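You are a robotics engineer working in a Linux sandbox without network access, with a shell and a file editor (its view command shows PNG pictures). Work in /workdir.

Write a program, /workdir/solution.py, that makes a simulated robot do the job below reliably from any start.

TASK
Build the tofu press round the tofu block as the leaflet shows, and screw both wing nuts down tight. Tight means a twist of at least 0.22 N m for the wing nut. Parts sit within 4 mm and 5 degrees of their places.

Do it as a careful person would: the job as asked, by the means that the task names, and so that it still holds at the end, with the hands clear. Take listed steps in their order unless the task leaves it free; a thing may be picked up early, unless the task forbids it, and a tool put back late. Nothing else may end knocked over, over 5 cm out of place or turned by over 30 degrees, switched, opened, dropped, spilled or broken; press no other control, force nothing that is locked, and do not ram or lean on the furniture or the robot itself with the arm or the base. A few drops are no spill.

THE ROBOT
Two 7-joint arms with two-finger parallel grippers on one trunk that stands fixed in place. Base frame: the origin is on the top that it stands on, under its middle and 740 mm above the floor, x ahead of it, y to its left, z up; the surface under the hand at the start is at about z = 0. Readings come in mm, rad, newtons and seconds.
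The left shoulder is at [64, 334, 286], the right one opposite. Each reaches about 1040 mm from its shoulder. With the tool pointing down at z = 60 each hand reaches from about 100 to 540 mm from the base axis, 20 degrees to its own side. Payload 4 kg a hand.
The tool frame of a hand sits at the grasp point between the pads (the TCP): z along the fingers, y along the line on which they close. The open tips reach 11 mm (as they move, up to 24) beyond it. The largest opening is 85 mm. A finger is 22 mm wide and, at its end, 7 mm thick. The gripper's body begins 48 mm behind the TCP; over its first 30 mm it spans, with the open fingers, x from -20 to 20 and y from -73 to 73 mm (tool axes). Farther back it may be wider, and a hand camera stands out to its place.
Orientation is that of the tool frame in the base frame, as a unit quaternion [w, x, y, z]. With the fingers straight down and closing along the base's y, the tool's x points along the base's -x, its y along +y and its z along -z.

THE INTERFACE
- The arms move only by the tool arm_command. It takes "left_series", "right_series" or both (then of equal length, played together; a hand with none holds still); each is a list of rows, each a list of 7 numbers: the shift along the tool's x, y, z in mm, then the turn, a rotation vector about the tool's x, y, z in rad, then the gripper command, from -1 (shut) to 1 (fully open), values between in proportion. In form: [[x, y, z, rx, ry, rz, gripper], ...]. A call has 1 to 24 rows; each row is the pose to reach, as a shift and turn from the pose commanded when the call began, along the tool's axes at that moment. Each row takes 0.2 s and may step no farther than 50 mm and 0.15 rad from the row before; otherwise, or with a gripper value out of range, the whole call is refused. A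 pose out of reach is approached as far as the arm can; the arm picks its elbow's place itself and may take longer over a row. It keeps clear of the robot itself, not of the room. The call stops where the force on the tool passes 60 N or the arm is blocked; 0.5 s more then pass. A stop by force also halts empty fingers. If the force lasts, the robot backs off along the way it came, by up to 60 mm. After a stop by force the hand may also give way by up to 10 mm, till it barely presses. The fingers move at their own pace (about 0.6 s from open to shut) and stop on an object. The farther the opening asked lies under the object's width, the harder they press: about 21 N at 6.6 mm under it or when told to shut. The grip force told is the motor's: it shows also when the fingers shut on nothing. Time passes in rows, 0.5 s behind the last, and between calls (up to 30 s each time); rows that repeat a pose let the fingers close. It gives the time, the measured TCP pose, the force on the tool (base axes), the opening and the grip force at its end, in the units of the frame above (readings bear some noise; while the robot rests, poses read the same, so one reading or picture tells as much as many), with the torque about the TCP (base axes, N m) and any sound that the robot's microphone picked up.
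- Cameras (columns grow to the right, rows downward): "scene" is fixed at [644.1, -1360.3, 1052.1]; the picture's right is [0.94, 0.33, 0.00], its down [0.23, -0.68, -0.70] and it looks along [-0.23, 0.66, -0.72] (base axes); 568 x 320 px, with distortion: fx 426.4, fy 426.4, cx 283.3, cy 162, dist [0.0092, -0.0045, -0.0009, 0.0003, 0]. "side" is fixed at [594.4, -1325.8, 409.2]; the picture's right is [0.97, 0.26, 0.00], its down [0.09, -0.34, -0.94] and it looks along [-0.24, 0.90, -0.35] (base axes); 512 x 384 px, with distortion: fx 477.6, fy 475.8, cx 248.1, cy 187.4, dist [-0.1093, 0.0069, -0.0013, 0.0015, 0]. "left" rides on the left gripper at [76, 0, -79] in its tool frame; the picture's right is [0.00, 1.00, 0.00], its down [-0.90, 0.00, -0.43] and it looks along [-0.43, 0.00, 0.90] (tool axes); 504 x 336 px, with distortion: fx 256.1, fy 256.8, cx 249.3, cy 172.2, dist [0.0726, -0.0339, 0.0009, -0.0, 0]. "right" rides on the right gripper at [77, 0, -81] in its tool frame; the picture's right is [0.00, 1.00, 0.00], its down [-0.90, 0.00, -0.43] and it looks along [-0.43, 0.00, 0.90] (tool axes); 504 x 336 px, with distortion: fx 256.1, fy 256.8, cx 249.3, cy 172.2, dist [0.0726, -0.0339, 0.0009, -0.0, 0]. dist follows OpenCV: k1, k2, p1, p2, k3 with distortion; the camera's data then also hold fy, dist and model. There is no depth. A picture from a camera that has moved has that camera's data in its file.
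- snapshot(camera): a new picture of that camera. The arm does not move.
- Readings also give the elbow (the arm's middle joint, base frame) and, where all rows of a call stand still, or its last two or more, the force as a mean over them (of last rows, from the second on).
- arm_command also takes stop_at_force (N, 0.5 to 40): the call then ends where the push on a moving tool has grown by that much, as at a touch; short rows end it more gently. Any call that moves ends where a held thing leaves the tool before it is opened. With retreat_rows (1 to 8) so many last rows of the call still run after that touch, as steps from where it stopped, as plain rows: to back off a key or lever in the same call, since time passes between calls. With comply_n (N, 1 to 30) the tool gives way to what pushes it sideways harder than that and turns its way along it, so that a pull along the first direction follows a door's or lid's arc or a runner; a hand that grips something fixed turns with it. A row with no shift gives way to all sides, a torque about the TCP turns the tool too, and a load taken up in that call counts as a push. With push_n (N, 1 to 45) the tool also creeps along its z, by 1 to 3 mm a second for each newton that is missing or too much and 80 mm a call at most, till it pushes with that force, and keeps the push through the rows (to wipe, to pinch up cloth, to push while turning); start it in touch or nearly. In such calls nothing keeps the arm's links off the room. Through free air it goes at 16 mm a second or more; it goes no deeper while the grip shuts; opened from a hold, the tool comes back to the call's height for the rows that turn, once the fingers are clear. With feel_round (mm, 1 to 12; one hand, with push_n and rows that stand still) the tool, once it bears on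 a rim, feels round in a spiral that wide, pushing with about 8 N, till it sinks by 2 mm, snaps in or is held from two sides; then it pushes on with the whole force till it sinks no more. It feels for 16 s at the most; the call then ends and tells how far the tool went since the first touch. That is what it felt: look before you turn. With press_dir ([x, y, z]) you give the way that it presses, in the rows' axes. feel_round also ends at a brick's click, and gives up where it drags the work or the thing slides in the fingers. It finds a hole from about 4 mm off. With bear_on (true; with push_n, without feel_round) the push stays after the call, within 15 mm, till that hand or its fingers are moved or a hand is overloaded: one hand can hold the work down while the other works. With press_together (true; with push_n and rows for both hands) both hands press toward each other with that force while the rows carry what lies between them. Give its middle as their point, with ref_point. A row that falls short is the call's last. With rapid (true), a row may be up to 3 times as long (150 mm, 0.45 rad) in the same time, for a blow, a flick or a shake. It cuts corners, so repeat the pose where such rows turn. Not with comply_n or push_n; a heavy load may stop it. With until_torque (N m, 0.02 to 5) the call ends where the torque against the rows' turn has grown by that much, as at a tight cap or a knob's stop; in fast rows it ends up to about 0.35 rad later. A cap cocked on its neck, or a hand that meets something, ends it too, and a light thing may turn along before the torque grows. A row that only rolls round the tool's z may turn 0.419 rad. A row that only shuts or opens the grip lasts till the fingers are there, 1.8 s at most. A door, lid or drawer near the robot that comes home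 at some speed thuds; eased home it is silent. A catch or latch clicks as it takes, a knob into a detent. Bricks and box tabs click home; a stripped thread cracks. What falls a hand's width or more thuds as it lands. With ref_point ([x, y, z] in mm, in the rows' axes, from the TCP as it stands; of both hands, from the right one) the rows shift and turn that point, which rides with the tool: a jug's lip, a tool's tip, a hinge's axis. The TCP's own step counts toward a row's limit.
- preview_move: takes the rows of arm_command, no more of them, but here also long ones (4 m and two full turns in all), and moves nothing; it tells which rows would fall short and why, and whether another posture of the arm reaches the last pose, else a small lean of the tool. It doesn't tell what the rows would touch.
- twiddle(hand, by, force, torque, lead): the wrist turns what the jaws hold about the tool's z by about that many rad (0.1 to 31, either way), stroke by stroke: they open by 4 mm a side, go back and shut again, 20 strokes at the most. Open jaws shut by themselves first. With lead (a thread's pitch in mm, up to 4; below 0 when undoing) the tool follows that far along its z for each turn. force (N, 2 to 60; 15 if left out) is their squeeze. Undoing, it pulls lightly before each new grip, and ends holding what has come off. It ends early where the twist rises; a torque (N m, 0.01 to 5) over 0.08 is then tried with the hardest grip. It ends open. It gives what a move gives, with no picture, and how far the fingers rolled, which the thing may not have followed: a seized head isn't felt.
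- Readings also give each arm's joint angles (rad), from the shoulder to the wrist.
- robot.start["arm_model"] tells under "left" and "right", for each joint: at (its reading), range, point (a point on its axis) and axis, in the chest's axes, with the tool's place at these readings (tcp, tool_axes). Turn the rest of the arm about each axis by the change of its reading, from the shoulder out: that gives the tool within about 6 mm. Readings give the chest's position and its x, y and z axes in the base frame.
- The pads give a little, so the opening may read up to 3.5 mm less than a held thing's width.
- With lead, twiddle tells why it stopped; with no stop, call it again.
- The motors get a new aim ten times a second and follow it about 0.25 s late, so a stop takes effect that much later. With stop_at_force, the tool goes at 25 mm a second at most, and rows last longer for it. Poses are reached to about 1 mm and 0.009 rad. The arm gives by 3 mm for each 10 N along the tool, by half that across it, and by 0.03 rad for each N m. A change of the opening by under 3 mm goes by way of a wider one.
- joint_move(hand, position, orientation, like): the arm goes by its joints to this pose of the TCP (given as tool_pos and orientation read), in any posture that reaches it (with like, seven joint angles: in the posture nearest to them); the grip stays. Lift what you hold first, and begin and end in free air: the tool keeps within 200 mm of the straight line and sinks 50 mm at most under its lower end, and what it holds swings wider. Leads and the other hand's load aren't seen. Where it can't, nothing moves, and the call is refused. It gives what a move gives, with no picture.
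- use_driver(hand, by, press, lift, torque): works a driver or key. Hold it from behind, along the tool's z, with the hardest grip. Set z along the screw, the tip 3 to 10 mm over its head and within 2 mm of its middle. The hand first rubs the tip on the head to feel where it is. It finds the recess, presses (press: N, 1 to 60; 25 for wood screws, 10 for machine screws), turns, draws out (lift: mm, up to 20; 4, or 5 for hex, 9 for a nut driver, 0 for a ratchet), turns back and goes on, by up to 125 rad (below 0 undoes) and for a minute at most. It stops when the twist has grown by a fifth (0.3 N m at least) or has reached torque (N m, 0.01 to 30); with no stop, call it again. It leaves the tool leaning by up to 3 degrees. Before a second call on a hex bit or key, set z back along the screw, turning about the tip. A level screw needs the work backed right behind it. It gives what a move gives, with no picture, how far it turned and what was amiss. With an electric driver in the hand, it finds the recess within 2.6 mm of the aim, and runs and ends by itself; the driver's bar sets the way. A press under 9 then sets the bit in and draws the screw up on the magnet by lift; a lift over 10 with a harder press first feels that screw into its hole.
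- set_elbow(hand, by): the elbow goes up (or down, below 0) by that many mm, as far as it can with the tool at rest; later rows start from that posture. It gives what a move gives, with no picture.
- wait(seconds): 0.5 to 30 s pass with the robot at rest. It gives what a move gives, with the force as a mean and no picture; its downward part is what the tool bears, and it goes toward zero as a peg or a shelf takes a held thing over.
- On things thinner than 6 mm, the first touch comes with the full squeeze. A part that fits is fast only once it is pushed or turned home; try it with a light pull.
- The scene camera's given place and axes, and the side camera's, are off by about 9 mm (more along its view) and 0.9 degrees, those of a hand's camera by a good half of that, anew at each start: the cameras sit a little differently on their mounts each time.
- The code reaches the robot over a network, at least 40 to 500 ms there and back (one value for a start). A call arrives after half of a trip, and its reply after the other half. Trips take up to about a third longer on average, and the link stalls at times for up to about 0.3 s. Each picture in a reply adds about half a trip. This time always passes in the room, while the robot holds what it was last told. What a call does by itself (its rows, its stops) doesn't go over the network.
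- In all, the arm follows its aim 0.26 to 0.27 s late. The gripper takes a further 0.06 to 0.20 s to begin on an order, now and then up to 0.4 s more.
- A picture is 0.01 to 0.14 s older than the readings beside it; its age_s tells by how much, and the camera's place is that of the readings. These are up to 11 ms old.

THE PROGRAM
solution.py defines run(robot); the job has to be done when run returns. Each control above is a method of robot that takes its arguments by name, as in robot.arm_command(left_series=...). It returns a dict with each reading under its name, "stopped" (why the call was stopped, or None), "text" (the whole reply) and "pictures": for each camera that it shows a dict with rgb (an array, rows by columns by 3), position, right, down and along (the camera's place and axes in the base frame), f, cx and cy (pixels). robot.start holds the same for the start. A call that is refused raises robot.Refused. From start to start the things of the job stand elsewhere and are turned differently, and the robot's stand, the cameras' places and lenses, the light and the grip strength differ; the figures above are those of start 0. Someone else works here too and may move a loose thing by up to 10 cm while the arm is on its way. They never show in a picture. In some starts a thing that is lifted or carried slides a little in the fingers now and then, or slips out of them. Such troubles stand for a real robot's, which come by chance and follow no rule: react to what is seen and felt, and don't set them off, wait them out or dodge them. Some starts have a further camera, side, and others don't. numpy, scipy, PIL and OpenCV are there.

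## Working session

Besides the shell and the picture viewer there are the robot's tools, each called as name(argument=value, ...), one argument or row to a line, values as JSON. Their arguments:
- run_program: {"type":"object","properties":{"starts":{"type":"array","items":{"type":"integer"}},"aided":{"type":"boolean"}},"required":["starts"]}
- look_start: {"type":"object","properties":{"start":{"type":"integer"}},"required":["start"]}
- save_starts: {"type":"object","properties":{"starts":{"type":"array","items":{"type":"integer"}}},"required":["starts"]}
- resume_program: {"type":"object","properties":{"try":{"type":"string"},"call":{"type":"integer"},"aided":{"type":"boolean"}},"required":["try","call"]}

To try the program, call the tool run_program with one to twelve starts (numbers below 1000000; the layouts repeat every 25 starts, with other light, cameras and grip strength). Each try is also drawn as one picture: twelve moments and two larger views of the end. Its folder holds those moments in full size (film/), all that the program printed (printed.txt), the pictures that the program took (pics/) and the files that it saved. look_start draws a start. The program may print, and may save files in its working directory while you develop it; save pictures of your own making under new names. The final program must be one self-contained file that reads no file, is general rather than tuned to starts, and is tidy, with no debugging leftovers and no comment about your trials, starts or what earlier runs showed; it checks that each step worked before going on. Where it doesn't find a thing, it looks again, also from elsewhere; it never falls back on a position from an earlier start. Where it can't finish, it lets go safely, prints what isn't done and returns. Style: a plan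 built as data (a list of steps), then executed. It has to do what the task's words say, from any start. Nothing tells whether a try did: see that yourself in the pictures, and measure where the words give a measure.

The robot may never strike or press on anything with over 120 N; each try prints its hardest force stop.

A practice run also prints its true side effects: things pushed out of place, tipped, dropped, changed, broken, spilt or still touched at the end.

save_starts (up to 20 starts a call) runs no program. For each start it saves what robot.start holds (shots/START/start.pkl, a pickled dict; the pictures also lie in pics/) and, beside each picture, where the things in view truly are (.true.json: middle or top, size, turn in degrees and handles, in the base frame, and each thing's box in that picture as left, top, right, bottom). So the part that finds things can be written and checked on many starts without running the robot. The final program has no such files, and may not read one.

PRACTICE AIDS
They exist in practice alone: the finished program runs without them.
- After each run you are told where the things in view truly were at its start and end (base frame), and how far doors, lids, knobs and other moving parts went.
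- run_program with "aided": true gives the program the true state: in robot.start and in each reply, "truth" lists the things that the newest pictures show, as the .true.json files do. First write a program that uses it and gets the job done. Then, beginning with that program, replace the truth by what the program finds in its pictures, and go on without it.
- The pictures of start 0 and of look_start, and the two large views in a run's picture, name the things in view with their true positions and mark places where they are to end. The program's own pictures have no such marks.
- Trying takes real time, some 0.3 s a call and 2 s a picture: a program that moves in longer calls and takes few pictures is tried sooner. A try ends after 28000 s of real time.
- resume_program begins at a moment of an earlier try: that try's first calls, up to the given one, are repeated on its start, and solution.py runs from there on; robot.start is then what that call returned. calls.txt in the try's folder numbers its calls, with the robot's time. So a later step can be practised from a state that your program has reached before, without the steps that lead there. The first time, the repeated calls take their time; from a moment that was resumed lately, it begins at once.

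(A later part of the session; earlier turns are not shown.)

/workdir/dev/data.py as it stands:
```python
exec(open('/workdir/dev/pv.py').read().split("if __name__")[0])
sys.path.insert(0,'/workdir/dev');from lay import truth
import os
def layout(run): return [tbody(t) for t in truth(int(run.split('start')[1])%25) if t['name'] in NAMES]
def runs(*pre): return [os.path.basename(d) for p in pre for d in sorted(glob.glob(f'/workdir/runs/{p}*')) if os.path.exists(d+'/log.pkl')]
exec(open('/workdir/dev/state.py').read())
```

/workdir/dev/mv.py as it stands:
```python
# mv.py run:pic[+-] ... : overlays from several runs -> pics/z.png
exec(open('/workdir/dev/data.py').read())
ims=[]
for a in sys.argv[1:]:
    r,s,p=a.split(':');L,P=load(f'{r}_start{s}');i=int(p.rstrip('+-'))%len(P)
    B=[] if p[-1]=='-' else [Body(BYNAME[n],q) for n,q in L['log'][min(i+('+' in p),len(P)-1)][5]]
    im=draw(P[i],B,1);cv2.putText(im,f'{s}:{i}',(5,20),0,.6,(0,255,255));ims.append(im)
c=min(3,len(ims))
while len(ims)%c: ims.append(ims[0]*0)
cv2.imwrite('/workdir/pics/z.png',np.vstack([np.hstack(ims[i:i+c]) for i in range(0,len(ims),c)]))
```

run_program(
  starts=[330,333,335,336,339,342,345,348],
  aided=true,
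)

```text
start 330: the program ran to its end; ended at 1682 s after 762 calls; force stops 0; side effects: none; picture: runs/029_start330/film.png
truly, at the start (base frame, mm): drain board middle [349.0, 323.0, 8.0], turned 21.0 degrees; tofu block middle [280.0, -441.0, 22.0], turned -7.0 degrees; long side board middle [337.0, -242.0, 43.0], turned -4.0 degrees; long side board middle [385.0, -245.0, 43.0], turned -4.0 degrees; short end board middle [241.0, -236.0, 40.0], turned -4.0 degrees; short end board middle [289.0, -239.0, 40.0], turned -4.0 degrees; pressing lid middle [246.0, -17.0, 20.0], turned -93.0 degrees; cross bar middle [117.0, 85.0, 8.0], turned 179.0 degrees; wing nut middle [128.0, -78.0, 11.0], turned 153.0 degrees; wing nut middle [489.0, -28.0, 11.0], turned 112.0 degrees; board stand middle [313.0, -240.0, 8.0], turned -94.0 degrees; tofu press leaflet middle [632.0, -27.0, 133.0], turned -86.0 degrees; press base middle [370.0, 0.0, 71.0], turned -90.0 degrees; oblong saucer middle [280.0, -441.0, 5.0], turned -4.0 degrees
truly, at the end (base frame, mm): drain board middle [370.0, 1.0, 30.0], turned -90.0 degrees; tofu block middle [370.0, 0.0, 56.0], turned 90.0 degrees; long side board middle [334.0, 0.0, 53.0], turned 0.0 degrees; long side board middle [406.0, 0.0, 53.0], turned 0.0 degrees; short end board middle [369.0, -61.0, 56.0], turned 90.0 degrees; short end board middle [370.0, 61.0, 56.0], turned -90.0 degrees; pressing lid middle [369.0, 0.0, 94.0], turned -90.0 degrees; cross bar middle [370.0, 0.0, 122.0], turned 90.0 degrees; wing nut middle [369.0, -99.0, 140.0], turned 152.0 degrees; wing nut middle [452.0, -42.0, 11.0], turned 88.0 degrees
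set the drain board on the dowels: the drain board slipped out of the fingers
slot the first short board over them: the short end board does not go in
slot the first short board over them: the short end board does not go in
slot the first short board over them: a long side board has been upset
lay the lid on the tofu: the pressing lid does not show under the hand
slide the cross bar over the rods: the cross bar slipped out of the fingers
put the first wing nut on its rod: the wing nut slipped out of the fingers
put the first wing nut on its rod: no hand has room to take the wing nut
put the second wing nut on its rod: no hand has room to take the wing nut
put the second wing nut on its rod: no hand has room to take the wing nut
put the second wing nut on its rod: no hand has room to take the wing nut
put the second wing nut on its rod: no hand has room to take the wing nut
put the second wing nut on its rod: no hand has room to take the wing nut
put the second wing nut on its rod: no hand has room to take the wing nut
put the second wing nut on its rod: no hand has room to take the wing nut
put the second wing nut on its rod: no hand has room to take the wing nut
put the second wing nut on its rod: no hand has room to take the wing nut
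put the second wing nut on its rod: no hand has room to take the wing nut
Not done: put the second wing nut on its rod; screw the second wing nut down tight; take the hands away

start 333: the program ran to its end; ended at 2169 s after 767 calls; force stops 0; side effects: none; picture: runs/029_start333/film.png
truly, at the start (base frame, mm): drain board middle [112.0, 78.0, 8.0], turned -74.0 degrees; tofu block middle [394.0, -510.0, 18.0], turned -50.0 degrees; long side board middle [560.0, -271.0, 43.0], turned 55.0 degrees; long side board middle [588.0, -231.0, 43.0], turned 55.0 degrees; short end board middle [505.0, -349.0, 40.0], turned 55.0 degrees; short end board middle [533.0, -310.0, 40.0], turned 55.0 degrees; pressing lid middle [268.0, -361.0, 20.0], turned -59.0 degrees; cross bar middle [200.0, -25.0, 8.0], turned 44.0 degrees; wing nut middle [176.0, -143.0, 11.0], turned 9.0 degrees; wing nut middle [288.0, -243.0, 11.0], turned -89.0 degrees; tofu press leaflet middle [527.0, 92.0, 133.0], turned -37.0 degrees; press base middle [368.0, -127.0, 71.0], turned -45.0 degrees; board stand middle [547.0, -290.0, 8.0], turned -35.0 degrees; oblong saucer middle [619.0, -463.0, 5.0], turned 45.0 degrees
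truly, at the end (base frame, mm): drain board middle [367.0, -127.0, 30.0], turned -46.0 degrees; tofu block middle [368.0, -127.0, 56.0], turned -46.0 degrees; long side board middle [342.0, -153.0, 53.0], turned 45.0 degrees; long side board middle [393.0, -102.0, 53.0], turned 45.0 degrees; short end board middle [324.0, -84.0, 56.0], turned 135.0 degrees; short end board middle [411.0, -170.0, 56.0], turned 135.0 degrees; pressing lid middle [368.0, -126.0, 94.0], turned -45.0 degrees; cross bar middle [367.0, -126.0, 122.0], turned -45.0 degrees; wing nut middle [298.0, -57.0, 140.0], turned -69.0 degrees; wing nut middle [437.0, -198.0, 140.0], turned -162.0 degrees
stand the far long board in its groove: INJECTED lay long side board [ 765. -154.    5.]
stand the far long board in its groove: the long side board gets no nearer to its place
stand the far long board in its groove: the right hand met something on its way down: stopped in row 5 (right hand): the force on the tool changed by as much as was asked; the commanded pose now lies on the row's line, as far along as the tool got
stand the far long board in its groove: the right hand met something on its way down: stopped in row 5 (right hand): the force on the tool changed by as much as was asked; the commanded pose now lies on the row's line, as far along as the tool got
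The press is built and both wing nuts are tight.

start 335: the program ran to its end; ended at 1565 s after 592 calls; force stops 0; side effects: none; picture: runs/029_start335/film.png
truly, at the start (base frame, mm): drain board middle [239.0, 39.0, 8.0], turned 50.0 degrees; tofu block middle [734.0, -558.0, 22.0], turned 59.0 degrees; long side board middle [585.0, -410.0, 43.0], turned 46.0 degrees; long side board middle [618.0, -375.0, 43.0], turned 46.0 degrees; short end board middle [518.0, -479.0, 40.0], turned 46.0 degrees; short end board middle [551.0, -444.0, 40.0], turned 46.0 degrees; pressing lid middle [341.0, -489.0, 20.0], turned 121.0 degrees; cross bar middle [281.0, -111.0, 8.0], turned 48.0 degrees; wing nut middle [165.0, -224.0, 11.0], turned 81.0 degrees; wing nut middle [242.0, -347.0, 11.0], turned 63.0 degrees; board stand middle [568.0, -427.0, 8.0], turned -44.0 degrees; press base middle [403.0, -233.0, 71.0], turned -45.0 degrees; tofu press leaflet middle [640.0, -110.0, 133.0], turned -44.0 degrees; oblong saucer middle [734.0, -558.0, 5.0], turned 62.0 degrees
truly, at the end (base frame, mm): drain board middle [404.0, -233.0, 30.0], turned -45.0 degrees; tofu block middle [403.0, -233.0, 56.0], turned 135.0 degrees; long side board middle [378.0, -258.0, 53.0], turned 45.0 degrees; long side board middle [429.0, -207.0, 53.0], turned 45.0 degrees; short end board middle [360.0, -189.0, 56.0], turned 135.0 degrees; short end board middle [446.0, -276.0, 56.0], turned -45.0 degrees; pressing lid middle [403.0, -232.0, 94.0], turned 135.0 degrees; cross bar middle [403.0, -232.0, 122.0], turned 135.0 degrees; wing nut middle [333.0, -163.0, 140.0], turned 48.0 degrees; wing nut middle [473.0, -303.0, 140.0], turned 52.0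 degrees
stand the far long board in its groove: the right arm refused a move: it found no way there; nothing moved
put the first wing nut on its rod: INJECTED lay wing nut [ 346. -374.   11.]
The press is built and both wing nuts are tight.

start 336: the program ran to its end; ended at 1230 s after 489 calls; force stops 0; side effects: none; picture: runs/029_start336/film.png
truly, at the start (base frame, mm): drain board middle [172.0, -20.0, 8.0], turned 131.0 degrees; tofu block middle [791.0, -457.0, 18.0], turned 139.0 degrees; long side board middle [576.0, -406.0, 43.0], turned 42.0 degrees; long side board middle [612.0, -374.0, 43.0], turned 42.0 degrees; short end board middle [505.0, -471.0, 40.0], turned 42.0 degrees; short end board middle [541.0, -438.0, 40.0], turned 42.0 degrees; pressing lid middle [283.0, -433.0, 20.0], turned -49.0 degrees; cross bar middle [290.0, -111.0, 8.0], turned 37.0 degrees; wing nut middle [162.0, -311.0, 11.0], turned -72.0 degrees; wing nut middle [284.0, -318.0, 11.0], turned -149.0 degrees; tofu press leaflet middle [656.0, -170.0, 133.0], turned -38.0 degrees; board stand middle [558.0, -422.0, 8.0], turned -48.0 degrees; press base middle [403.0, -233.0, 71.0], turned -45.0 degrees
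truly, at the end (base frame, mm): drain board middle [402.0, -233.0, 30.0], turned 135.0 degrees; tofu block middle [402.0, -234.0, 56.0], turned 135.0 degrees; long side board middle [428.0, -209.0, 53.0], turned 45.0 degrees; long side board middle [377.0, -259.0, 53.0], turned 45.0 degrees; short end board middle [359.0, -191.0, 56.0], turned 135.0 degrees; short end board middle [446.0, -278.0, 56.0], turned -45.0 degrees; pressing lid middle [402.0, -234.0, 94.0], turned -45.0 degrees; cross bar middle [402.0, -234.0, 122.0], turned 135.0 degrees; wing nut middle [333.0, -164.0, 140.0], turned -161.0 degrees; wing nut middle [473.0, -304.0, 140.0], turned 139.0 degrees
lay the lid on the tofu: the pressing lid does not show under the hand
The press is built and both wing nuts are tight.

start 339: the program ran to its end; ended at 1933 s after 742 calls; force stops 0; side effects: none; picture: runs/029_start339/film.png
truly, at the start (base frame, mm): drain board middle [188.0, -28.0, 8.0], turned -61.0 degrees; tofu block middle [365.0, -532.0, 18.0], turned -58.0 degrees; long side board middle [589.0, -396.0, 43.0], turned 42.0 degrees; long side board middle [625.0, -364.0, 43.0], turned 42.0 degrees; short end board middle [517.0, -460.0, 40.0], turned 42.0 degrees; short end board middle [553.0, -428.0, 40.0], turned 42.0 degrees; pressing lid middle [391.0, -316.0, 20.0], turned -47.0 degrees; cross bar middle [151.0, -142.0, 8.0], turned -28.0 degrees; wing nut middle [285.0, -409.0, 11.0], turned 103.0 degrees; wing nut middle [328.0, -33.0, 11.0], turned -37.0 degrees; tofu press leaflet middle [547.0, 54.0, 133.0], turned -34.0 degrees; board stand middle [571.0, -412.0, 8.0], turned -48.0 degrees; oblong saucer middle [689.0, -534.0, 5.0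], turned 45.0 degrees; press base middle [438.0, -198.0, 71.0], turned -45.0 degrees
truly, at the end (base frame, mm): drain board middle [438.0, -198.0, 30.0], turned -45.0 degrees; tofu block middle [439.0, -198.0, 56.0], turned -45.0 degrees; long side board middle [464.0, -173.0, 53.0], turned 45.0 degrees; long side board middle [413.0, -223.0, 53.0], turned 45.0 degrees; short end board middle [396.0, -154.0, 56.0], turned 135.0 degrees; short end board middle [482.0, -241.0, 56.0], turned 135.0 degrees; pressing lid middle [438.0, -198.0, 94.0], turned -45.0 degrees; cross bar middle [438.0, -198.0, 122.0], turned -45.0 degrees; wing nut middle [508.0, -268.0, 140.0], turned 78.0 degrees; wing nut middle [369.0, -128.0, 140.0], turned -130.0 degrees
stand the far long board in its groove: INJECTED lay long side board [ 750. -254.    6.]
stand the far long board in its groove: the long side board slipped out of the fingers
stand the near long board in its groove: the long side board slipped out of the fingers
The press is built and both wing nuts are tight.

start 342: the program ran to its end; ended at 1723 s after 672 calls; force stops 0; side effects: none; picture: runs/029_start342/film.png
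truly, at the start (base frame, mm): drain board middle [205.0, -40.0, 8.0], turned 63.0 degrees; tofu block middle [649.0, -619.0, 22.0], turned 70.0 degrees; long side board middle [628.0, -337.0, 43.0], turned 44.0 degrees; long side board middle [662.0, -303.0, 43.0], turned 44.0 degrees; short end board middle [559.0, -403.0, 40.0], turned 44.0 degrees; short end board middle [593.0, -370.0, 40.0], turned 44.0 degrees; pressing lid middle [283.0, -376.0, 20.0], turned -111.0 degrees; cross bar middle [284.0, -117.0, 8.0], turned -129.0 degrees; wing nut middle [271.0, -254.0, 11.0], turned -37.0 degrees; wing nut middle [164.0, -310.0, 11.0], turned -156.0 degrees; tofu press leaflet middle [568.0, -11.0, 133.0], turned -46.0 degrees; press base middle [403.0, -233.0, 71.0], turned -45.0 degrees; board stand middle [610.0, -353.0, 8.0], turned -46.0 degrees; oblong saucer middle [649.0, -619.0, 5.0], turned 73.0 degrees
truly, at the end (base frame, mm): drain board middle [403.0, -234.0, 30.0], turned 135.0 degrees; tofu block middle [402.0, -235.0, 56.0], turned 135.0 degrees; long side board middle [427.0, -209.0, 53.0], turned -135.0 degrees; long side board middle [376.0, -259.0, 53.0], turned 45.0 degrees; short end board middle [444.0, -277.0, 56.0], turned -45.0 degrees; short end board middle [358.0, -191.0, 56.0], turned 135.0 degrees; pressing lid middle [402.0, -235.0, 94.0], turned -45.0 degrees; cross bar middle [402.0, -234.0, 122.0], turned -45.0 degrees; wing nut middle [472.0, -304.0, 140.0], turned -161.0 degrees; wing nut middle [333.0, -163.0, 140.0], turned -166.0 degrees
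stand the far long board in its groove: INJECTED lay long side board [ 825. -462.    7.]
slide the cross bar over the rods: the fingers did not close properly on the cross bar
put the second wing nut on its rod: the wing nut slipped out of the fingers
The press is built and both wing nuts are tight.

start 345: the program ran to its end; ended at 1142 s after 508 calls; force stops 0; side effects: none; picture: runs/029_start345/film.png
truly, at the start (base frame, mm): drain board middle [150.0, -40.0, 8.0], turned -1.0 degrees; tofu block middle [621.0, -750.0, 18.0], turned -150.0 degrees; long side board middle [561.0, -428.0, 43.0], turned 35.0 degrees; long side board middle [600.0, -400.0, 43.0], turned 35.0 degrees; short end board middle [482.0, -484.0, 40.0], turned 35.0 degrees; short end board middle [521.0, -456.0, 40.0], turned 35.0 degrees; pressing lid middle [301.0, -565.0, 20.0], turned 164.0 degrees; cross bar middle [214.0, -173.0, 8.0], turned 39.0 degrees; wing nut middle [203.0, -281.0, 11.0], turned -35.0 degrees; wing nut middle [74.0, -143.0, 11.0], turned 167.0 degrees; tofu press leaflet middle [560.0, -112.0, 133.0], turned -39.0 degrees; board stand middle [541.0, -442.0, 8.0], turned -55.0 degrees; press base middle [368.0, -269.0, 71.0], turned -45.0 degrees; oblong saucer middle [625.0, -660.0, 5.0], turned 17.0 degrees
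truly, at the end (base frame, mm): drain board middle [367.0, -268.0, 30.0], turned -45.0 degrees; tofu block middle [368.0, -268.0, 56.0], turned -45.0 degrees; long side board middle [393.0, -243.0, 53.0], turned 45.0 degrees; long side board middle [342.0, -293.0, 53.0], turned 45.0 degrees; short end board middle [324.0, -225.0, 56.0], turned -45.0 degrees; short end board middle [410.0, -311.0, 56.0], turned -45.0 degrees; pressing lid middle [367.0, -267.0, 94.0], turned 134.0 degrees; cross bar middle [368.0, -268.0, 122.0], turned 135.0 degrees; wing nut middle [437.0, -339.0, 140.0], turned -12.0 degrees; wing nut middle [298.0, -198.0, 140.0], turned 137.0 degrees
The press is built and both wing nuts are tight.

start 348: the program ran to its end; ended at 2123 s after 756 calls; force stops 0; side effects: none; picture: runs/029_start348/film.png
truly, at the start (base frame, mm): drain board middle [202.0, 271.0, 8.0], turned -16.0 degrees; tofu block middle [296.0, -545.0, 18.0], turned -157.0 degrees; long side board middle [391.0, -245.0, 43.0], turned 0.0 degrees; long side board middle [439.0, -244.0, 43.0], turned 0.0 degrees; short end board middle [295.0, -245.0, 40.0], turned 0.0 degrees; short end board middle [343.0, -245.0, 40.0], turned 0.0 degrees; pressing lid middle [109.0, -86.0, 20.0], turned 62.0 degrees; cross bar middle [416.0, 244.0, 8.0], turned -173.0 degrees; wing nut middle [126.0, 25.0, 11.0], turned 0.0 degrees; wing nut middle [510.0, 48.0, 11.0], turned 103.0 degrees; press base middle [370.0, 0.0, 71.0], turned -90.0 degrees; tofu press leaflet middle [658.0, 8.0, 133.0], turned -91.0 degrees; board stand middle [367.0, -245.0, 8.0], turned -90.0 degrees; oblong saucer middle [310.0, -415.0, 5.0], turned 0.0 degrees
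truly, at the end (base frame, mm): drain board middle [371.0, 0.0, 30.0], turned -90.0 degrees; tofu block middle [371.0, 0.0, 56.0], turned -90.0 degrees; long side board middle [406.0, 0.0, 53.0], turned 0.0 degrees; long side board middle [334.0, -1.0, 53.0], turned 0.0 degrees; short end board middle [371.0, 60.0, 56.0], turned -90.0 degrees; short end board middle [370.0, -62.0, 56.0], turned -90.0 degrees; pressing lid middle [371.0, -1.0, 94.0], turned 90.0 degrees; cross bar middle [371.0, 0.0, 122.0], turned 90.0 degrees; wing nut middle [370.0, 99.0, 140.0], turned -58.0 degrees; wing nut middle [370.0, -99.0, 140.0], turned -27.0 degrees
slot the first short board over them: INJECTED lay short end board [ 591. -340.    6.]
slot the first short board over them: a long side board has been upset
The press is built and both wing nuts are tight.
```

```bash
cd /workdir; grep -v "stroke\|found\|wall [0-9]" runs/029_start330/notes.txt | sed 's/np.float64//g; s/  */ /g' | cut -c1-130 | head -175
```

```text
0 p-1 find the parts
13 p3 NOTE inject [('pressing lid', 'lay'), ('wing nut', 'lay')]
21 p7 mount right [ 1.73 1.01 4.4 -0.38 -0.52 0.31] [369.61 -0.34 0. 0. 0. -89.97] 0.9798536099745199
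21 p7 set the drain board on the dowels
24 p8 recognise drain board [ 0.36 -0.03 0. 0. 0. -0.08] [(0.93, 0.99)]
24 p8 grasp right 2.0 7 57
29 p9 near 1.0
31 p9 shut 56.7 [ 0.3 -0.5 0.1]
32 p10 near 0.99
40 p12 slip [ 0.22 -0.5 0.34 0. 0.11 0.05] 0.56 0.59 52.5
40 p12 follow press base [ 0.03 -0.13 -0.08] 0.98
41 p12 !! stopped (right hand): the held thing left the tool; the commanded pose is now the measured one [] [-0.4 -0.4 -0.9]
41 p12 TROUBLE the drain board slipped out of the fingers
42 p12 set the drain board on the dowels
50 p15 follow press base [-0.26 0.3 0.05] 0.85
50 p15 NOTE fallen drain board [368.74 -3.8 31.11] 0 2.33 0.95
56 p18 NOTE fallen drain board [368.66 -3.77 30.96] 0 2.18 0.96
56 p18 NOTE truth off 0.4 tilt 0 z [31.0, 47.0]
59 p19 recognise drain board False []
59 p19 grasp right 1.8 7 57
64 p20 near 1.0
66 p20 shut 56.6 [ 0. 1.3 -0.6]
67 p21 near 1.0
75 p23 slip [-0.16 -0.42 0.41 0. 0.06 -0.07] 1.0 1.0 56.6
75 p23 follow press base [0.18 0.65 0.1 ] 0.88
80 p23 peck [ 0.57 -0.42 0.39 0.17 0.06 -0.17] [ 0.3 -0.7 0. ] the force
86 p24 follow press base [-0.1 -0.47 -0.07] 1.0
86 p24 set [ 0.47 -0.76 -0.04] 1.0
86 p24 lay the tofu on the drain board
91 p25 recognise tofu block [-1.49 -3.89 4. 0. 0. -0.14] [(0.87, 0.97)]
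91 p25 grasp right 1.2 7 52
96 p26 near 0.98
98 p26 shut 52.1 [ 0.3 -0.4 0.3]
99 p27 near 0.83
108 p29 slip [ 0.61 -0.59 -4.62 0.01 -0.41 0.01] 0.58 0.9 52.1
108 p29 follow press base [ 0.33 -0.35 -0.07] 0.99
112 p29 peck [-0.38 0.35 0.47 -0.08 0.18 0.11] [ 0.2 -0.1 -2.4] the force
118 p30 follow press base [-0.17 0.14 0.09] 1.0
118 p30 set [0.5 0.3 0.14] 0.98
118 p30 stand the far long board in its groove
122 p31 follow board stand [-0.04 0.04 -0.04] 0.9
122 p31 recognise long side board False []
122 p31 grasp right 2.3 0 12
127 p32 near 0.95
129 p32 shut 11.9 [-0.1 0.2 0.1]
130 p33 near 0.89
138 p35 slip [ 0.33 -0.61 -0.06 0.07 -0.1 -0.03] 0.9 0.9 11.9
138 p35 follow press base [-0.07 -0.25 -0.01] 0.9
140 p35 in [ 1. 0.38 0.34 -0.09 -0.09 0.08] [-0.1 0.7 -0.3] 
141 p35 pushed [ 1.06 0.7 0.08 -0.01 -0.33 0.08] [-0.6 1.6 4.9] 
147 p36 follow press base [-0.04 0.36 -0.05] 0.88
147 p36 set [ 0.61 0.18 -0.09] 0.96
147 p36 stand the near long board in its groove
151 p37 follow board stand [0.12 0.06 0.04] 0.94
151 p37 recognise long side board False []
151 p37 grasp right 2.3 0 12
156 p38 near 0.95
158 p38 shut 11.9 [0.6 0.6 0.4]
159 p39 near 0.89
167 p41 slip [-3.21 -0.39 -7.72 0. 2.98 -0.13] 0.54 0.9 11.9
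167 p41 follow press base [ 0.15 -0.07 -0.01] 0.84
169 p41 in [ 0.66 -0.47 0.64 0. 0.15 -0.11] [ 0.6 0.3 -1.4] 
170 p41 pushed [ 0.33 -0.1 -0.67 -0.08 0.23 -0.11] [-1.8 -0.4 4.2] 
176 p42 follow press base [-0.05 0.02 0.04] 0.85
176 p42 set [ 0.46 -0.32 -0.14] 0.99
176 p42 slot the first short board over them
180 p43 follow board stand [-0.23 -0.3 -0.01] 0.95
180 p43 recognise short end board False []
180 p43 grasp right 4.3 15 12
185 p44 near 0.88
187 p44 shut 12.0 [0.1 0.1 0.3]
188 p45 near 0.92
196 p47 slip [-0.22 0.55 -0.22 0.02 -0.11 -0.15] 0.6 0.77 12.0
196 p47 follow press base [ 0.55 0.26 -0.08] 0.89
198 p47 early [-0.04 0.27 43.69 -0.01 -0.14 0.13] [-0.1 0.8 0. ] : the forc
203 p49 slip [-0.11 0.82 -7.52 0. 0.06 -0.03] 0.44 0.89 12.0
203 p49 follow press base [-0.23 -0.24 0. ] 0.69
207 p49 peck [ 0.54 -0.23 33.79 -0.03 0.03 0.25] [-0.3 0. 1.3] the force
210 p49 peck [ 1.03 -0.13 33.59 -0.03 0.03 0.25] [-1.2 0.7 0.4] the force
213 p49 peck [-0.12 -0.95 33.56 0.08 -0.2 0.26] [ 0.4 -0.6 0.8] the force
216 p49 peck [ 1.41 0.2 33.72 -0.15 -0.08 0.23] [0. 0.3 0.7] the force
219 p49 peck [ 0.04 -0.56 33.59 0.1 0.03 0.15] [ 0.2 -1.1 0.8] the force
222 p49 peck [-1.06 0.45 33.19 0. 0.03 0.02] [ 0.1 -0.5 -0.1] the force
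225 p49 peck [ 0.27 -0.45 33.86 0. 0.14 0.02] [ 0. -0.6 0.8] the force
231 p51 slip [ 0.6 0.73 -5.04 0. -0.5 0.01] 0.43 0.8 12.0
231 p51 follow press base [-0.38 -0.03 -0.02] 0.65
235 p51 peck [-0.81 0.55 36.13 -0.02 0.28 0.2 ] [-0.7 -0.1 -1. ] the force
238 p51 peck [ 0.89 0.55 35.93 -0.02 0.28 0.2 ] [-0.3 0.8 0.6] the force
241 p51 peck [-1.9 -1.05 35.83 -0.02 0.28 0.2 ] [-0.3 -0.1 -0.6] the force
244 p51 peck [-0.54 1.57 35.56 -0.12 0.17 0.07] [0.6 1.7 0.8] the force
247 p51 peck [-0.41 -0.47 35.34 0.45 0.28 0.14] [ 0.4 -2.1 0.1] the force
250 p51 peck [-1.17 0.42 35.39 0.1 -0.28 0.21] [0.2 0.8 1. ] the force
253 p51 peck [ 1.5 -0.1 36.23 0.21 -0.06 0.23] [0. 0. 0.1] the force
255 p51 TROUBLE the short end board does not go in
262 p53 slip [ 1.94 0.44 -6.66 0.06 -1.33 -0.07] 0.46 0.88 12.0
266 p53 peck [-0.05 -0.45 -0.03 -0.14 -0.12 -0.18] [0. 0.5 0.5] the force
269 p53 slot the first short board over them
273 p54 recognise short end board False []
273 p54 grasp right 4.3 15 12
278 p55 near 0.98
280 p55 shut 12.0 [1.3 0.5 0. ]
281 p56 near 0.92
289 p58 slip [-0.27 -0.44 -0.04 0. 0.03 -0.03] 0.97 0.97 12.0
289 p58 follow press base [0.06 0.09 0.21] 0.67
293 p58 peck [-0.33 0.1 34.21 0.08 0.18 0.07] [0.6 1.1 0. ] the force
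296 p58 peck [ 0.28 0.94 34.31 -0.04 0.18 0.17] [ 0. 1. -0.3] the force
299 p58 peck [-1.32 0.31 33.91 0.07 0.18 0.19] [0.4 0.6 0.1] the force
302 p58 peck [-1.12 1.15 34.01 -0.04 0.18 0.17] [ 0. 0. -0.6] the force
305 p58 peck [-0.73 -0.14 34.11 0.2 0.18 0.09] [ 1. 0.1 -0.2] the force
308 p58 peck [-1.52 0.15 33.91 -0.04 0.18 0.17] [-0.3 -0.9 0.5] the force
311 p58 peck [-0.32 0.15 34.01 -0.04 0.18 0.17] [-0.1 -0.8 -0.2] the force
317 p60 slip [-0.18 -1.01 -0.13 0. 0.01 -0.18] 0.96 0.96 12.0
317 p60 follow press base [ 0.34 0.03 -0.09] 0.69
321 p60 peck [ 0.02 0.21 34.12 -0.05 0.16 0.12] [-0.8 0.6 0.2] the force
324 p60 peck [ 0.42 0.21 34.22 -0.05 0.16 0.12] [-1.4 0.1 -0.1] the force
327 p60 peck [-0.98 -0.49 33.72 -0.05 0.16 0.12] [0.7 0.9 0.4] the force
330 p60 peck [-0.27 1.21 34.12 -0.05 0.16 0.12] [0.4 0.4 0.6] the force
333 p60 peck [-0.08 -0.14 34.02 0.08 0.16 0.02] [0. 1.3 1.4] the force
336 p60 peck [-1.48 0.51 33.72 -0.05 0.16 0.12] [ 0. -0.8 0.4] the force
339 p60 peck [-0.18 -0.09 33.82 -0.05 0.16 0.12] [-0.8 -0.6 -0.3] the force
345 p62 slip [ 0.18 -0.58 -4.3 0. 0.07 -0.05] 0.65 0.92 12.0
345 p62 follow press base [-0.48 0.16 -0.04] 0.69
349 p62 peck [-0.25 -0.05 33.66 -0.05 0.22 0.28] [ 0.1 -0.4 0.6] the force
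352 p62 peck [ 1.32 0.74 34.39 -0.03 0.11 0.17] [0.4 0.3 0.3] the force
355 p62 peck [-1.02 -0.39 35.92 0.08 -0.01 0.18] [-0.4 0.5 1. ] the force
358 p62 peck [ 0.68 0.9 35.12 -0.26 -0.01 0.14] [ 0.5 -0.7 -0.9] the force
361 p62 peck [ 0.31 -0.41 34.49 0.11 -0.23 -0.04] [-0.6 0.5 0.3] the force
364 p62 peck [-1.2 0.76 35.83 -0.13 -0.36 0.04] [ 0.6 -1.4 0.2] the force
367 p62 peck [ 1.14 -0.18 35.06 0. -0.12 -0.06] [ 0. 0.8 -0.2] the force
369 p62 TROUBLE the short end board does not go in
376 p64 slip [ 0.49 -0.54 -6.05 0. -0.3 -0.07] 0.32 0.94 12.0
378 p64 !! stopped in row 3 (right hand): the held thing left the tool; the commanded pose is now the measured one [] [ 0.3 -0.5 -
378 p64 slot the first short board over them
386 p67 follow board stand [-0.02 -0.57 -0.1 ] 0.93
386 p67 NOTE wall leans [-0.16 0.56 0.11 15.77 -0.31 0.24]
386 p67 NOTE fallen short end board [ 288.83 -233.99 5.74] 0 1.62 0.86
392 p70 NOTE fallen short end board [ 289.75 -234.02 5.53] 1 1.55 0.87
392 p70 NOTE truth off 0.7 tilt 0 z [6.0, 74.0]
392 p70 TROUBLE a long side board has been upset
392 p70 stand the near long board in its groove
394 p71 recognise long side board False []
394 p71 grasp right 2.3 0 12
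399 p72 near 0.94
401 p72 shut 12.1 [ 0.1 0.1 -0.1]
402 p73 near 0.91
410 p75 slip [ 4.42 0.26 -7.77 -0.02 -4.25 0.09] 0.58 0.88 12.1
410 p75 follow press base [-0.69 0.29 0.28] 0.81
412 p75 in [ 2.22 -0.21 0.33 0.16 -0.23 0.03] [-0.1 -1.3 0.8] 
413 p75 pushed [ 0.1 0.39 -1.45 0.4 -0.15 0.02] [ 0.2 -0.7 4.1] 
419 p76 follow press base [ 0.59 -0.23 -0.12] 0.77
419 p76 set [-0.01 0.09 0.19] 0.88
419 p76 slot the first short board over them
423 p77 follow board stand [0.15 0.06 0.05] 0.96
423 p77 recognise short end board False []
423 p77 grasp right 4.3 15 12
428 p78 near 0.92
430 p78 shut 11.9 [ 0.3 -0.4 -0.1]
431 p79 near 0.94
439 p81 slip [-0.08 0.33 0.03 -0.05 0.23 -0.02] 0.92 0.92 11.9
439 p81 follow press base [-0.9 -0.25 -0.01] 0.84
444 p81 peck [-0.26 -0.23 0.06 0.18 0.14 -0.15] [0.4 0.1 0.8] : the forc
451 p82 follow press base [ 0.49 -0.17 -0.16] 0.74
451 p82 set [ 0.07 -0.53 0.15] 0.89
451 p82 slot the second short board over them
455 p83 recognise short end board False []
455 p83 grasp right 4.4 37 12
460 p84 near 0.96
462 p84 shut 11.9 [0.6 0.1 0.5]
463 p85 near 0.97
471 p87 slip [-1.38 0.46 -9.74 -0.04 1.05 0.04] 0.46 0.94 11.9
471 p87 follow press base [0.39 0.41 0.14] 0.9
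476 p87 peck [-0.39 0.38 -0.02 0.13 -0.08 0.07] [-1.1 0.5 0.5] : the forc
482 p88 follow press base [ 0.02 -0.11 -0.1 ] 0.87
482 p88 set [-0.49 0.16 -0.18] 0.96
482 p88 lay the lid on the tofu
```

```bash
cd /workdir && grep -v "stroke\|found\|wall [0-9]\|follow" runs/029_start330/notes.txt | sed 's/np.float64//g; s/  */ /g' | cut -c1-120 | awk '$1>520' | head -48; cat dev/t8.py
```

```text
522 p96 set [-0.16 1.3 0.18] 0.84
522 p96 slide the cross bar over the rods
525 p97 recognise cross bar [ 0.18 0.28 0. 0. 0. -0.08] [(0.84, 0.99), (0.67, 0.39), (0.66, 0.51)]
525 p97 grasp right 0.4 0 30
530 p98 near 0.97
532 p98 shut 30.2 [ 0.2 0.6 -1.2]
533 p99 near 0.99
535 p99 !! stopped in row 6 (right hand): the held thing left the tool; the commanded pose is now the measured one [] [-
535 p99 TROUBLE the cross bar slipped out of the fingers
536 p99 slide the cross bar over the rods
543 p102 NOTE fallen cross bar [117.36 84.6 15.54] 179 2.4 0.99
549 p105 NOTE fallen cross bar [117.36 84.36 15.85] 179 2.3 0.98
549 p105 NOTE truth off 0.8 tilt 0 z [0.0, 16.0]
552 p106 recognise cross bar [ -0.06 -0.54 0.22 0. 0. -179.98] [(0.8, 0.99), (0.67, 0.51), (0.64, 0.41)]
552 p106 grasp right 0.4 0 30
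557 p107 near 0.99
559 p107 shut 29.7 [-1.6 0.1 0.8]
560 p108 near 0.99
567 p110 slip [-0.5 0.23 -5.86 0.01 0.15 -0.08] 0.31 0.92 29.7
572 p110 peck [-0.12 -0.84 0.34 0.09 0.09 0.13] [-0.2 -0.2 -0.3] the force
576 p111 set [-0.52 -0.78 0.12] 0.85
576 p111 put the first wing nut on its rod
579 p112 recognise wing nut [ 0.23 -0.28 0. 0. 0. 0.73] [(0.93, 0.97)]
579 p112 grasp right 1.0 7 46
584 p113 near 0.88
586 p113 shut 46.0 [0.5 0. 0.2]
587 p114 near 0.98
588 p114 NOTE no place to lay
589 p114 !! stopped in row 6 (right hand): the held thing left the tool; the commanded pose is now the measured one [] [
589 p114 TROUBLE the wing nut slipped out of the fingers
590 p114 put the first wing nut on its rod
597 p117 NOTE fallen wing nut [452.4 -42.2 21.95] 178 1.93 0.83
603 p120 NOTE fallen wing nut [452.54 -42.11 21.28] 179 1.66 0.84
603 p120 NOTE truth off 0.4 tilt 180 z [0.0, 21.0]
606 p121 recognise wing nut False []
606 p121 TROUBLE no hand has room to take the wing nut
607 p121 put the first wing nut on its rod
610 p122 recognise wing nut [-0.17 0.08 0. 0. 0. -0.09] [(0.93, 0.93)]
610 p122 grasp right 2.9 30 46
615 p123 near 1.0
617 p123 shut 46.2 [ 1.3 -0.1 1. ]
618 p124 near 0.89
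625 p126 slip [ 0.06 -0.17 -0.09 -0.03 0.01 -0.01] 0.85 0.85 46.2
629 p126 peck [-0.44 -0.1 0.11 -0.1 0.07 -0.31] [ 0.8 -1.1 0.4] : the forc
633 p127 set [-0.32 -0.4 -0.02] 0.96
633 p127 screw the first wing nut down tight
635 p128 fork right 0.0 3.037256495737293
714 p128 twists [(0.0), (0.01), (0.07), (0.14), (0.28), (0.29), (0.33), (0.35), (0.43), (0.46)] [-0.8 0.3 -0.7] 24.6
# offline grasp planning for fallen parts: t8.py 025 | t8.py 026:303:40 ...
exec(open('/workdir/dev/data.py').read())
def chain(room,body,o):
    m=body.model;st=[s for s in PLAN if s.model is m and not any(b.model is m and apart(b.pose,room.base.pose@s.seat)<3 and b is not body for b in room.things)][0];t0=time.time()
    goals=[room.base.pose@st.seat@frame(yaw=y) for y in(np.arange(12)*np.pi/6 if m is NUT else(0,np.pi))];rise=max(st.hover+15,HOVER)
    o+=f' {m.name[:5]} tilt {np.degrees(tilt_of(body.pose)):.0f} z {body.middle()[2]:.0f}:';deg=lambda T:round(180-np.degrees(tilt_of(T)))
    for _ in range(5):
        direct=lambda:best_grasp(room,body,ways_of(HOLDS[m]),goals,rise)
        g=not keeled(body.pose) and direct() or relay_grasp(room,body,goals,rise) or direct()
        if not g: o+=' STUCK';break
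        a=g.arm;b=room.other(a);out=room.homes[b][:2,3]-b.chain.shoulder[:2];b.angles=np.array([b.chain.senses[0]*np.arctan2(out[1],out[0]),*PARKED,0.])
        a.held,a.grip,a.opening=body,inverse(g.carried),g.hold.width;s=raised(body.pose@g.tool,HOVER);q=a.chain.solve(s,0)
        ok=q is not None and room.route(a,s,q,raised(g.goal@g.carried,HOVER));a.held=None
        o+=f' {a.side[0]} w{g.hold.width:.0f} {deg(body.pose@g.tool)}>{deg(g.goal@g.carried)} rest{180-deg(g.goal)} c{g.cost:.1f}{"" if ok else " NOROUTE"};';body.pose=g.goal
        if any(g.goal is x for x in goals): break
        if m in SELF_RIGHTING and tilt_of(g.goal)<.9: body.pose=frame(*g.goal[:2,3],0,yaw_of(g.goal))
    return o+f' {time.time()-t0:.0f}s'
def one(run):
    if ':' in run:
        r,s,p=run.split(':');room,arm=offline(f'{r}_start{s}',int(p));B=room.base.pose
        odd=[b for b in room.things if b.model in HOLDS and (tilt_of(b.pose)>.03 or b.pose[2,3]>8) and not any(s.model is b.model and sits_at(b,B@s.seat) for s in PLAN)]
        return chain(room,odd[0],run)
    out=[]
    for pic,(name,pose) in sorted(pickle.load(open(f'/tmp/fallen_{run}.pkl','rb')).items()):
        m=NAMES[name]
        if tilt_of(pose)<.06 and pose[2,3]<8: continue
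        room,arm=offline(run,pic);body=Body(m,pose);room.things.append(body)
        if m in(DRAIN,TOFU,BAR) and tilt_of(pose)>np.pi/2: body.pose=pose@motion((0,0,m.height),(np.pi,0,0))
        out.append(chain(room,body,f'{run[9:]} p{pic}'))
    return '\n'.join(out)
from multiprocessing import Pool
for o in Pool(2).imap(one,[x for a in sys.argv[1:] for x in ([a] if ':' in a else runs(a))]): print(o,flush=True)
```

```bash
cd /workdir && grep -h "NOTE\|TROUBLE\|grasp" runs/029_start333/notes.txt | sed 's/  */ /g' | cut -c1-110 | head -70
```

```text
13 p3 NOTE inject [('long side board', 'lay'), ('wing nut', 'lay')]
31 p11 grasp right 4.0 0 57
62 p17 grasp right 0.8 7 52
92 p23 grasp right 2.3 0 12
106 p25 TROUBLE INJECTED lay long side board [ 765. -154. 5.]
115 p28 NOTE fallen long side board [ 772.34 -145.51 5.28] 90 2.24 0.9
122 p31 NOTE fallen long side board [ 772.42 -145.46 5.45] 90 2.19 0.89
122 p31 NOTE truth off 0.6 tilt 90 z [0.0, 12.0]
125 p32 grasp right 7.2 90L 74.0
158 p39 NOTE fallen long side board [ 753.41 -261.19 5.33] 90 2.21 0.94
164 p42 NOTE fallen long side board [ 753.46 -261.13 5.43] 90 2.04 0.91
164 p42 NOTE truth off 0.9 tilt 90 z [0.0, 12.0]
167 p43 grasp right 6.9 90L 74.0
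199 p50 NOTE fallen long side board [ 753.02 -262.41 5.3 ] 89 2.03 0.9
205 p53 NOTE fallen long side board [ 753.18 -262.28 5.54] 90 2.02 0.77
205 p53 NOTE truth off 0.6 tilt 90 z [0.0, 12.0]
208 p54 grasp right 6.8 90L 74.0
239 p61 NOTE fallen long side board [ 746.37 -262.39 5.23] 77 2.0 0.9
245 p64 NOTE fallen long side board [ 746.54 -262.33 5.18] 77 2.07 0.91
245 p64 NOTE truth off 0.9 tilt 77 z [0.0, 28.0]
248 p65 grasp right 5.5 90L 74.0
280 p72 NOTE fallen long side board [ 369.49 -496.1 82.37] 90 1.91 0.87
286 p75 NOTE fallen long side board [ 369.44 -496.16 82.04] 90 1.93 0.88
286 p75 NOTE truth off 0.3 tilt 90 z [0.0, 164.0]
288 p76 grasp right 4.8 37 12
314 p81 grasp right 2.8 7 12
341 p86 TROUBLE the long side board gets no nearer to its place
345 p87 grasp right 2.3 0 12
358 p89 TROUBLE the right hand met something on its way down: stopped in row 5 (right hand): the force on the 
376 p92 grasp right 2.3 0 12
389 p94 TROUBLE the right hand met something on its way down: stopped in row 5 (right hand): the force on the 
407 p97 grasp right 3.8 22 12
436 p103 grasp right 4.3 15 12
467 p109 grasp right 4.4 15 12
498 p115 grasp right 1.4 15 22
527 p121 grasp right 0.2 0 30
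555 p127 grasp right 1.3 7 46
564 p129 NOTE no place to lay
662 p135 grasp right 1.1 15 46
```

```bash
cd /workdir && f(){ grep -v "stroke\|found\|wall [0-9]\|truth off" runs/029_start$1/notes.txt | sed 's/np.float64//g; s/  */ /g' | cut -c1-112 | awk -v a=$2 -v b=$3 '$1>=a&&$1<=b'; echo; }; f 333 125 156; f 333 312 407; grep -h -B2 -A3 "TROUBLE the \(fing\|press\)" runs/029_start3{30,36,42}/notes.txt | sed 's/  */ /g' | cut -c1-110; python3 dev/mv.py 029:333:36 029:333:86 029:333:87 029:333:91 029:333:96 029:330:121
```

```text
125 p32 recognise long side board False []
125 p32 grasp right 7.2 90L 74.0
131 p33 near 0.98
133 p33 shut 74.0 [-0.2 0.7 0.3]
134 p34 near 0.98
143 p36 slip [-0.4 0.05 0.04 0.02 0.02 0.06] 0.88 0.88 74.0
146 p36 peck [-0.19 0.21 -0.61 -0.1 -0.01 0.16] [ 0.8 -0.7 0.5] the force

314 p81 recognise long side board False []
314 p81 grasp right 2.8 7 12
319 p82 near 0.93
321 p82 shut 11.9 [0.4 0.3 0.1]
322 p83 near 0.84
332 p85 slip [-0.41 -0.2 0.28 0.03 0. 0. ] 0.88 0.88 11.9
332 p85 follow press base [-0.27 -0.01 -0.04] 0.96
334 p85 in [ 1.22 -0.12 1.12 -0.04 -0.34 -0.02] [ 0.2 0. -0.6] 
335 p85 pushed [ 0.78 0.04 0.35 0.02 -0.19 -0.02] [-0.2 0.5 3.9] 
341 p86 follow press base [0.05 0.25 0.05] 0.96
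341 p86 set [ 0.44 -0.52 -0.04] 0.89
341 p86 TROUBLE the long side board gets no nearer to its place
342 p86 stand the far long board in its groove
345 p87 follow board stand [-0.09 -0.06 -0.01] 0.89
345 p87 recognise long side board False []
345 p87 grasp right 2.3 0 12
350 p88 near 0.93
352 p88 shut 12.0 [0.6 0.1 0.4]
353 p89 near 0.88
358 p89 TROUBLE the right hand met something on its way down: stopped in row 5 (right hand): the force on the to
365 p91 slip [ 0.26 0.39 0.13 -0.02 -0.12 -0.07] 0.89 0.89 12.0
369 p91 peck [ 0.07 0.7 -0.14 0.13 0.1 0.2 ] [0.2 0.6 0.6] the force
372 p91 stand the far long board in its groove
376 p92 recognise long side board False []
376 p92 grasp right 2.3 0 12
381 p93 near 0.88
383 p93 shut 12.1 [-0.1 0.2 1.7]
384 p94 near 0.86
389 p94 TROUBLE the right hand met something on its way down: stopped in row 5 (right hand): the force on the to
396 p96 slip [-0.63 -0.03 0.43 -0.02 0.13 -0.01] 0.82 0.93 12.1
400 p96 peck [ 0.55 0.21 -0.07 -0.1 0.13 -0.02] [-0.2 0.8 0.2] the force
403 p96 stand the far long board in its groove
403 p96 stand the near long board in its groove
407 p97 recognise long side board False []
407 p97 grasp right 3.8 22 12

486 p89 grasp right 0.1 0 22
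491 p90 near 0.07
491 p90 TROUBLE the pressing lid does not show under the hand
492 p90 lay the lid on the tofu
496 p91 recognise pressing lid [-53.63 35.44 0. 0. 0. -0.67] [(0.63, 0.99)]
496 p91 grasp right 0.1 0 22
--
205 p44 grasp right 0.8 7 22
210 p45 near 0.04
210 p45 TROUBLE the pressing lid does not show under the hand
211 p45 lay the lid on the tofu
215 p46 recognise pressing lid [77.29 54.21 0. 0. 0. 5.99] [(0.8, 0.96)]
215 p46 grasp right 1.8 22 22
--
360 p81 near 1.0
362 p81 shut 17.9 [-0.4 0. -0.5]
363 p81 TROUBLE the fingers did not close properly on the cross bar
364 p81 slide the cross bar over the rods
373 p82 recognise cross bar [25.04 91.83 0. 0. 0. 3.89] [(0.64, 0.98), (0.54, 0.52)]
373 p82 grasp left 0.1 0 30
```

View /workdir/pics/z.png

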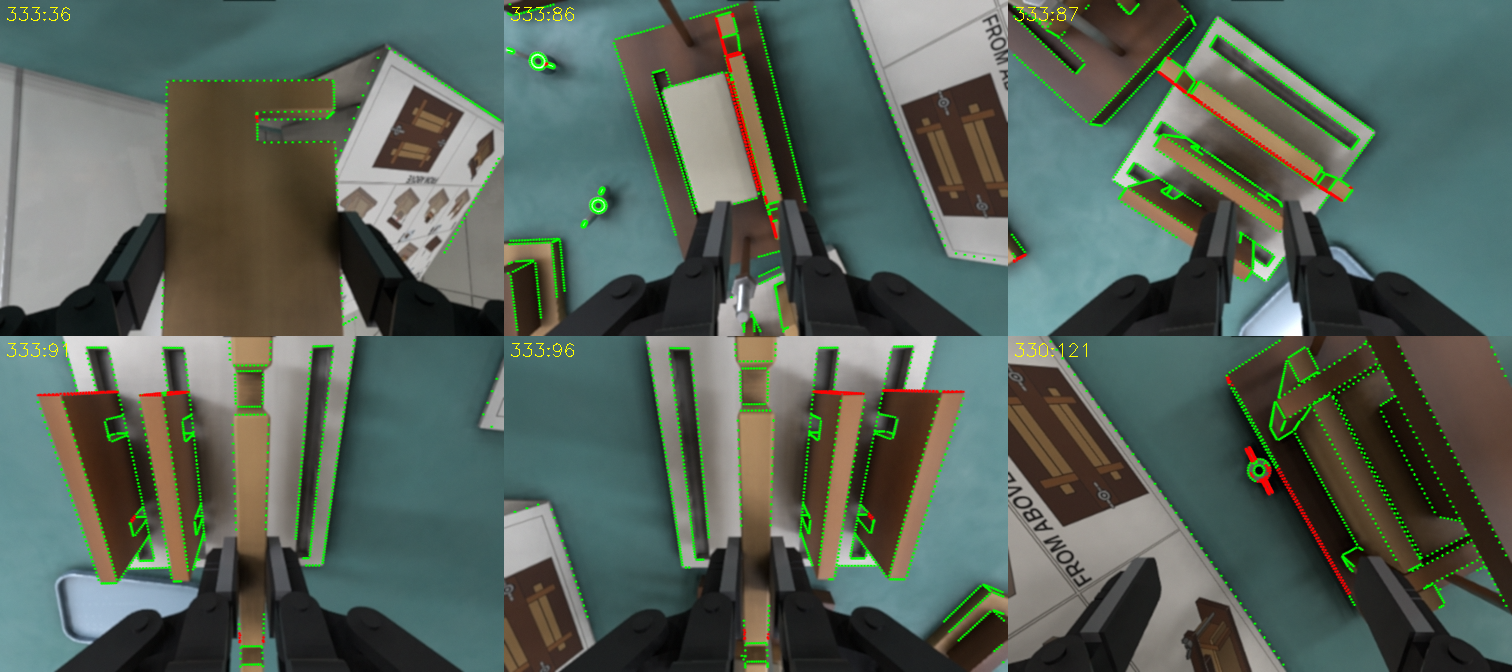

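```bash
cd /workdir && cat > dev/n.sh <<'EOF'
#!/bin/bash
# n.sh RUN START FROM TO [pattern]: short notes between two call numbers
grep -v "stroke\|found\|wall [0-9]" /workdir/runs/$1_start$2/notes.txt | grep -e "${5:-.}" | sed 's/np.float64//g; s/  */ /g' | cut -c1-115 | awk -v a=$3 -v b=$4 '$1>=a&&$1<=b'; echo
EOF
chmod +x dev/n.sh; dev/n.sh 029 348 140 420 "NOTE\|TROUBLE\|grasp\|!!\| set"; dev/n.sh 029 339 100 400 "NOTE t\|TROUBLE\|grasp\|!!\| set"; dev/n.sh 029 342 100 300 "NOTE t\|TROUBLE\|grasp\|!!\| set";  dev/n.sh 029 335 300 420 "NOTE t\|TROUBLE\|grasp\|!!\| set"
```

```text
140 p31 set [ 0.04 0. -0.12] 0.97
148 p32 grasp left 2.3 0 12
173 p37 set [ 0.77 -0.38 -0.14] 0.87
177 p38 grasp left 2.2 0 12
202 p43 set [0.35 0.17 0. ] 0.87
206 p44 grasp left 4.3 15 12
220 p46 TROUBLE INJECTED lay short end board [ 591. -340. 6.]
233 p49 NOTE wall leans [-0.15 0.16 0.02 3.7 -0.02 0.07]
233 p49 NOTE fallen short end board [ 597.21 -347.6 5.92] 91 1.93 0.8
239 p52 NOTE fallen short end board [ 597.25 -347.67 5.82] 90 1.82 0.86
239 p52 NOTE truth off 0.8 tilt 90 z [0.0, 12.0]
239 p52 TROUBLE a long side board has been upset
247 p53 grasp left 3.7 0 12
272 p58 set [ 0.75 0.16 -0.01] 0.87
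279 p59 grasp right 5.1 90L 68.0
314 p66 NOTE fallen short end board [209.82 215.44 57.92] 90 1.79 0.84
320 p69 NOTE fallen short end board [209.65 215.59 58.4 ] 90 1.77 0.87
320 p69 NOTE truth off 0.8 tilt 90 z [0.0, 116.0]
327 p70 grasp right 0.0 90 12.0
360 p77 NOTE fallen short end board [189.82 140.57 58.54] 90 1.88 0.85
366 p80 NOTE fallen short end board [189.91 140.33 58.42] 90 1.71 0.86
366 p80 NOTE truth off 0.6 tilt 90 z [0.0, 116.0]
368 p81 grasp left 4.9 37 12
393 p86 grasp left 4.2 15 12
420 p91 set [-0.4 -0.92 -0.14] 0.97

114 p28 NOTE truth off 0.9 tilt 90 z [0.0, 12.0]
117 p29 grasp right 4.8 90L 74.0
153 p39 NOTE truth off 0.5 tilt 90 z [0.0, 12.0]
156 p40 grasp right 4.8 90L 74.0
192 p50 NOTE truth off 0.7 tilt 90 z [0.0, 164.0]
194 p51 grasp right 8.0 37 12
206 p53 !! stopped (right hand): the held thing left the tool; the commanded pose is now the measured one [] [0.1 0
206 p53 TROUBLE the long side board slipped out of the fingers
219 p59 NOTE truth off 0.6 tilt 90 z [0.0, 12.0]
222 p60 grasp right 2.3 0 12
255 p67 set [ 0.45 0.23 -0.04] 0.99
259 p68 grasp right 4.8 90L 74.0
270 p70 !! stopped in row 3 (right hand): the held thing left the tool; the commanded pose is now the measured one 
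270 p70 TROUBLE the long side board slipped out of the fingers
285 p76 NOTE truth off 1.0 tilt 90 z [0.0, 12.0]
288 p77 grasp right 4.8 90L 74.0
325 p87 NOTE truth off 0.7 tilt 90 z [0.0, 164.0]
327 p88 grasp right 8.2 37 12
357 p95 grasp right 2.4 0 12
381 p100 set [-0.42 -0.12 -0.13] 0.99
385 p101 grasp right 4.3 15 12

101 p25 grasp right 2.3 0 12
115 p27 TROUBLE INJECTED lay long side board [ 825. -462. 7.]
130 p33 NOTE truth off 1.2 tilt 90 z [0.0, 12.0]
133 p34 grasp right 4.8 90L 74.0
169 p44 NOTE truth off 0.8 tilt 90 z [0.0, 164.0]
171 p45 grasp right 4.8 37 12
198 p50 grasp right 2.3 0 12
223 p55 set [0.05 0.58 0.01] 0.96
227 p56 grasp right 2.2 0 12
252 p61 set [ 0.6 0.52 -0.02] 1.0
256 p62 grasp right 4.3 15 12
283 p67 set [-0.02 0.07 0.19] 0.96
287 p68 grasp right 4.4 15 12

305 p63 TROUBLE INJECTED lay wing nut [ 346. -374. 11.]
320 p69 NOTE truth off 0.5 tilt 97 z [-7.0, 23.0]
323 p70 grasp right 4.6 62L 46
358 p80 NOTE truth off 1.0 tilt 0 z [0.0, 21.0]
361 p81 grasp right 0.1 0 46
384 p86 set [-0.14 0.4 -0.18] 0.95
```

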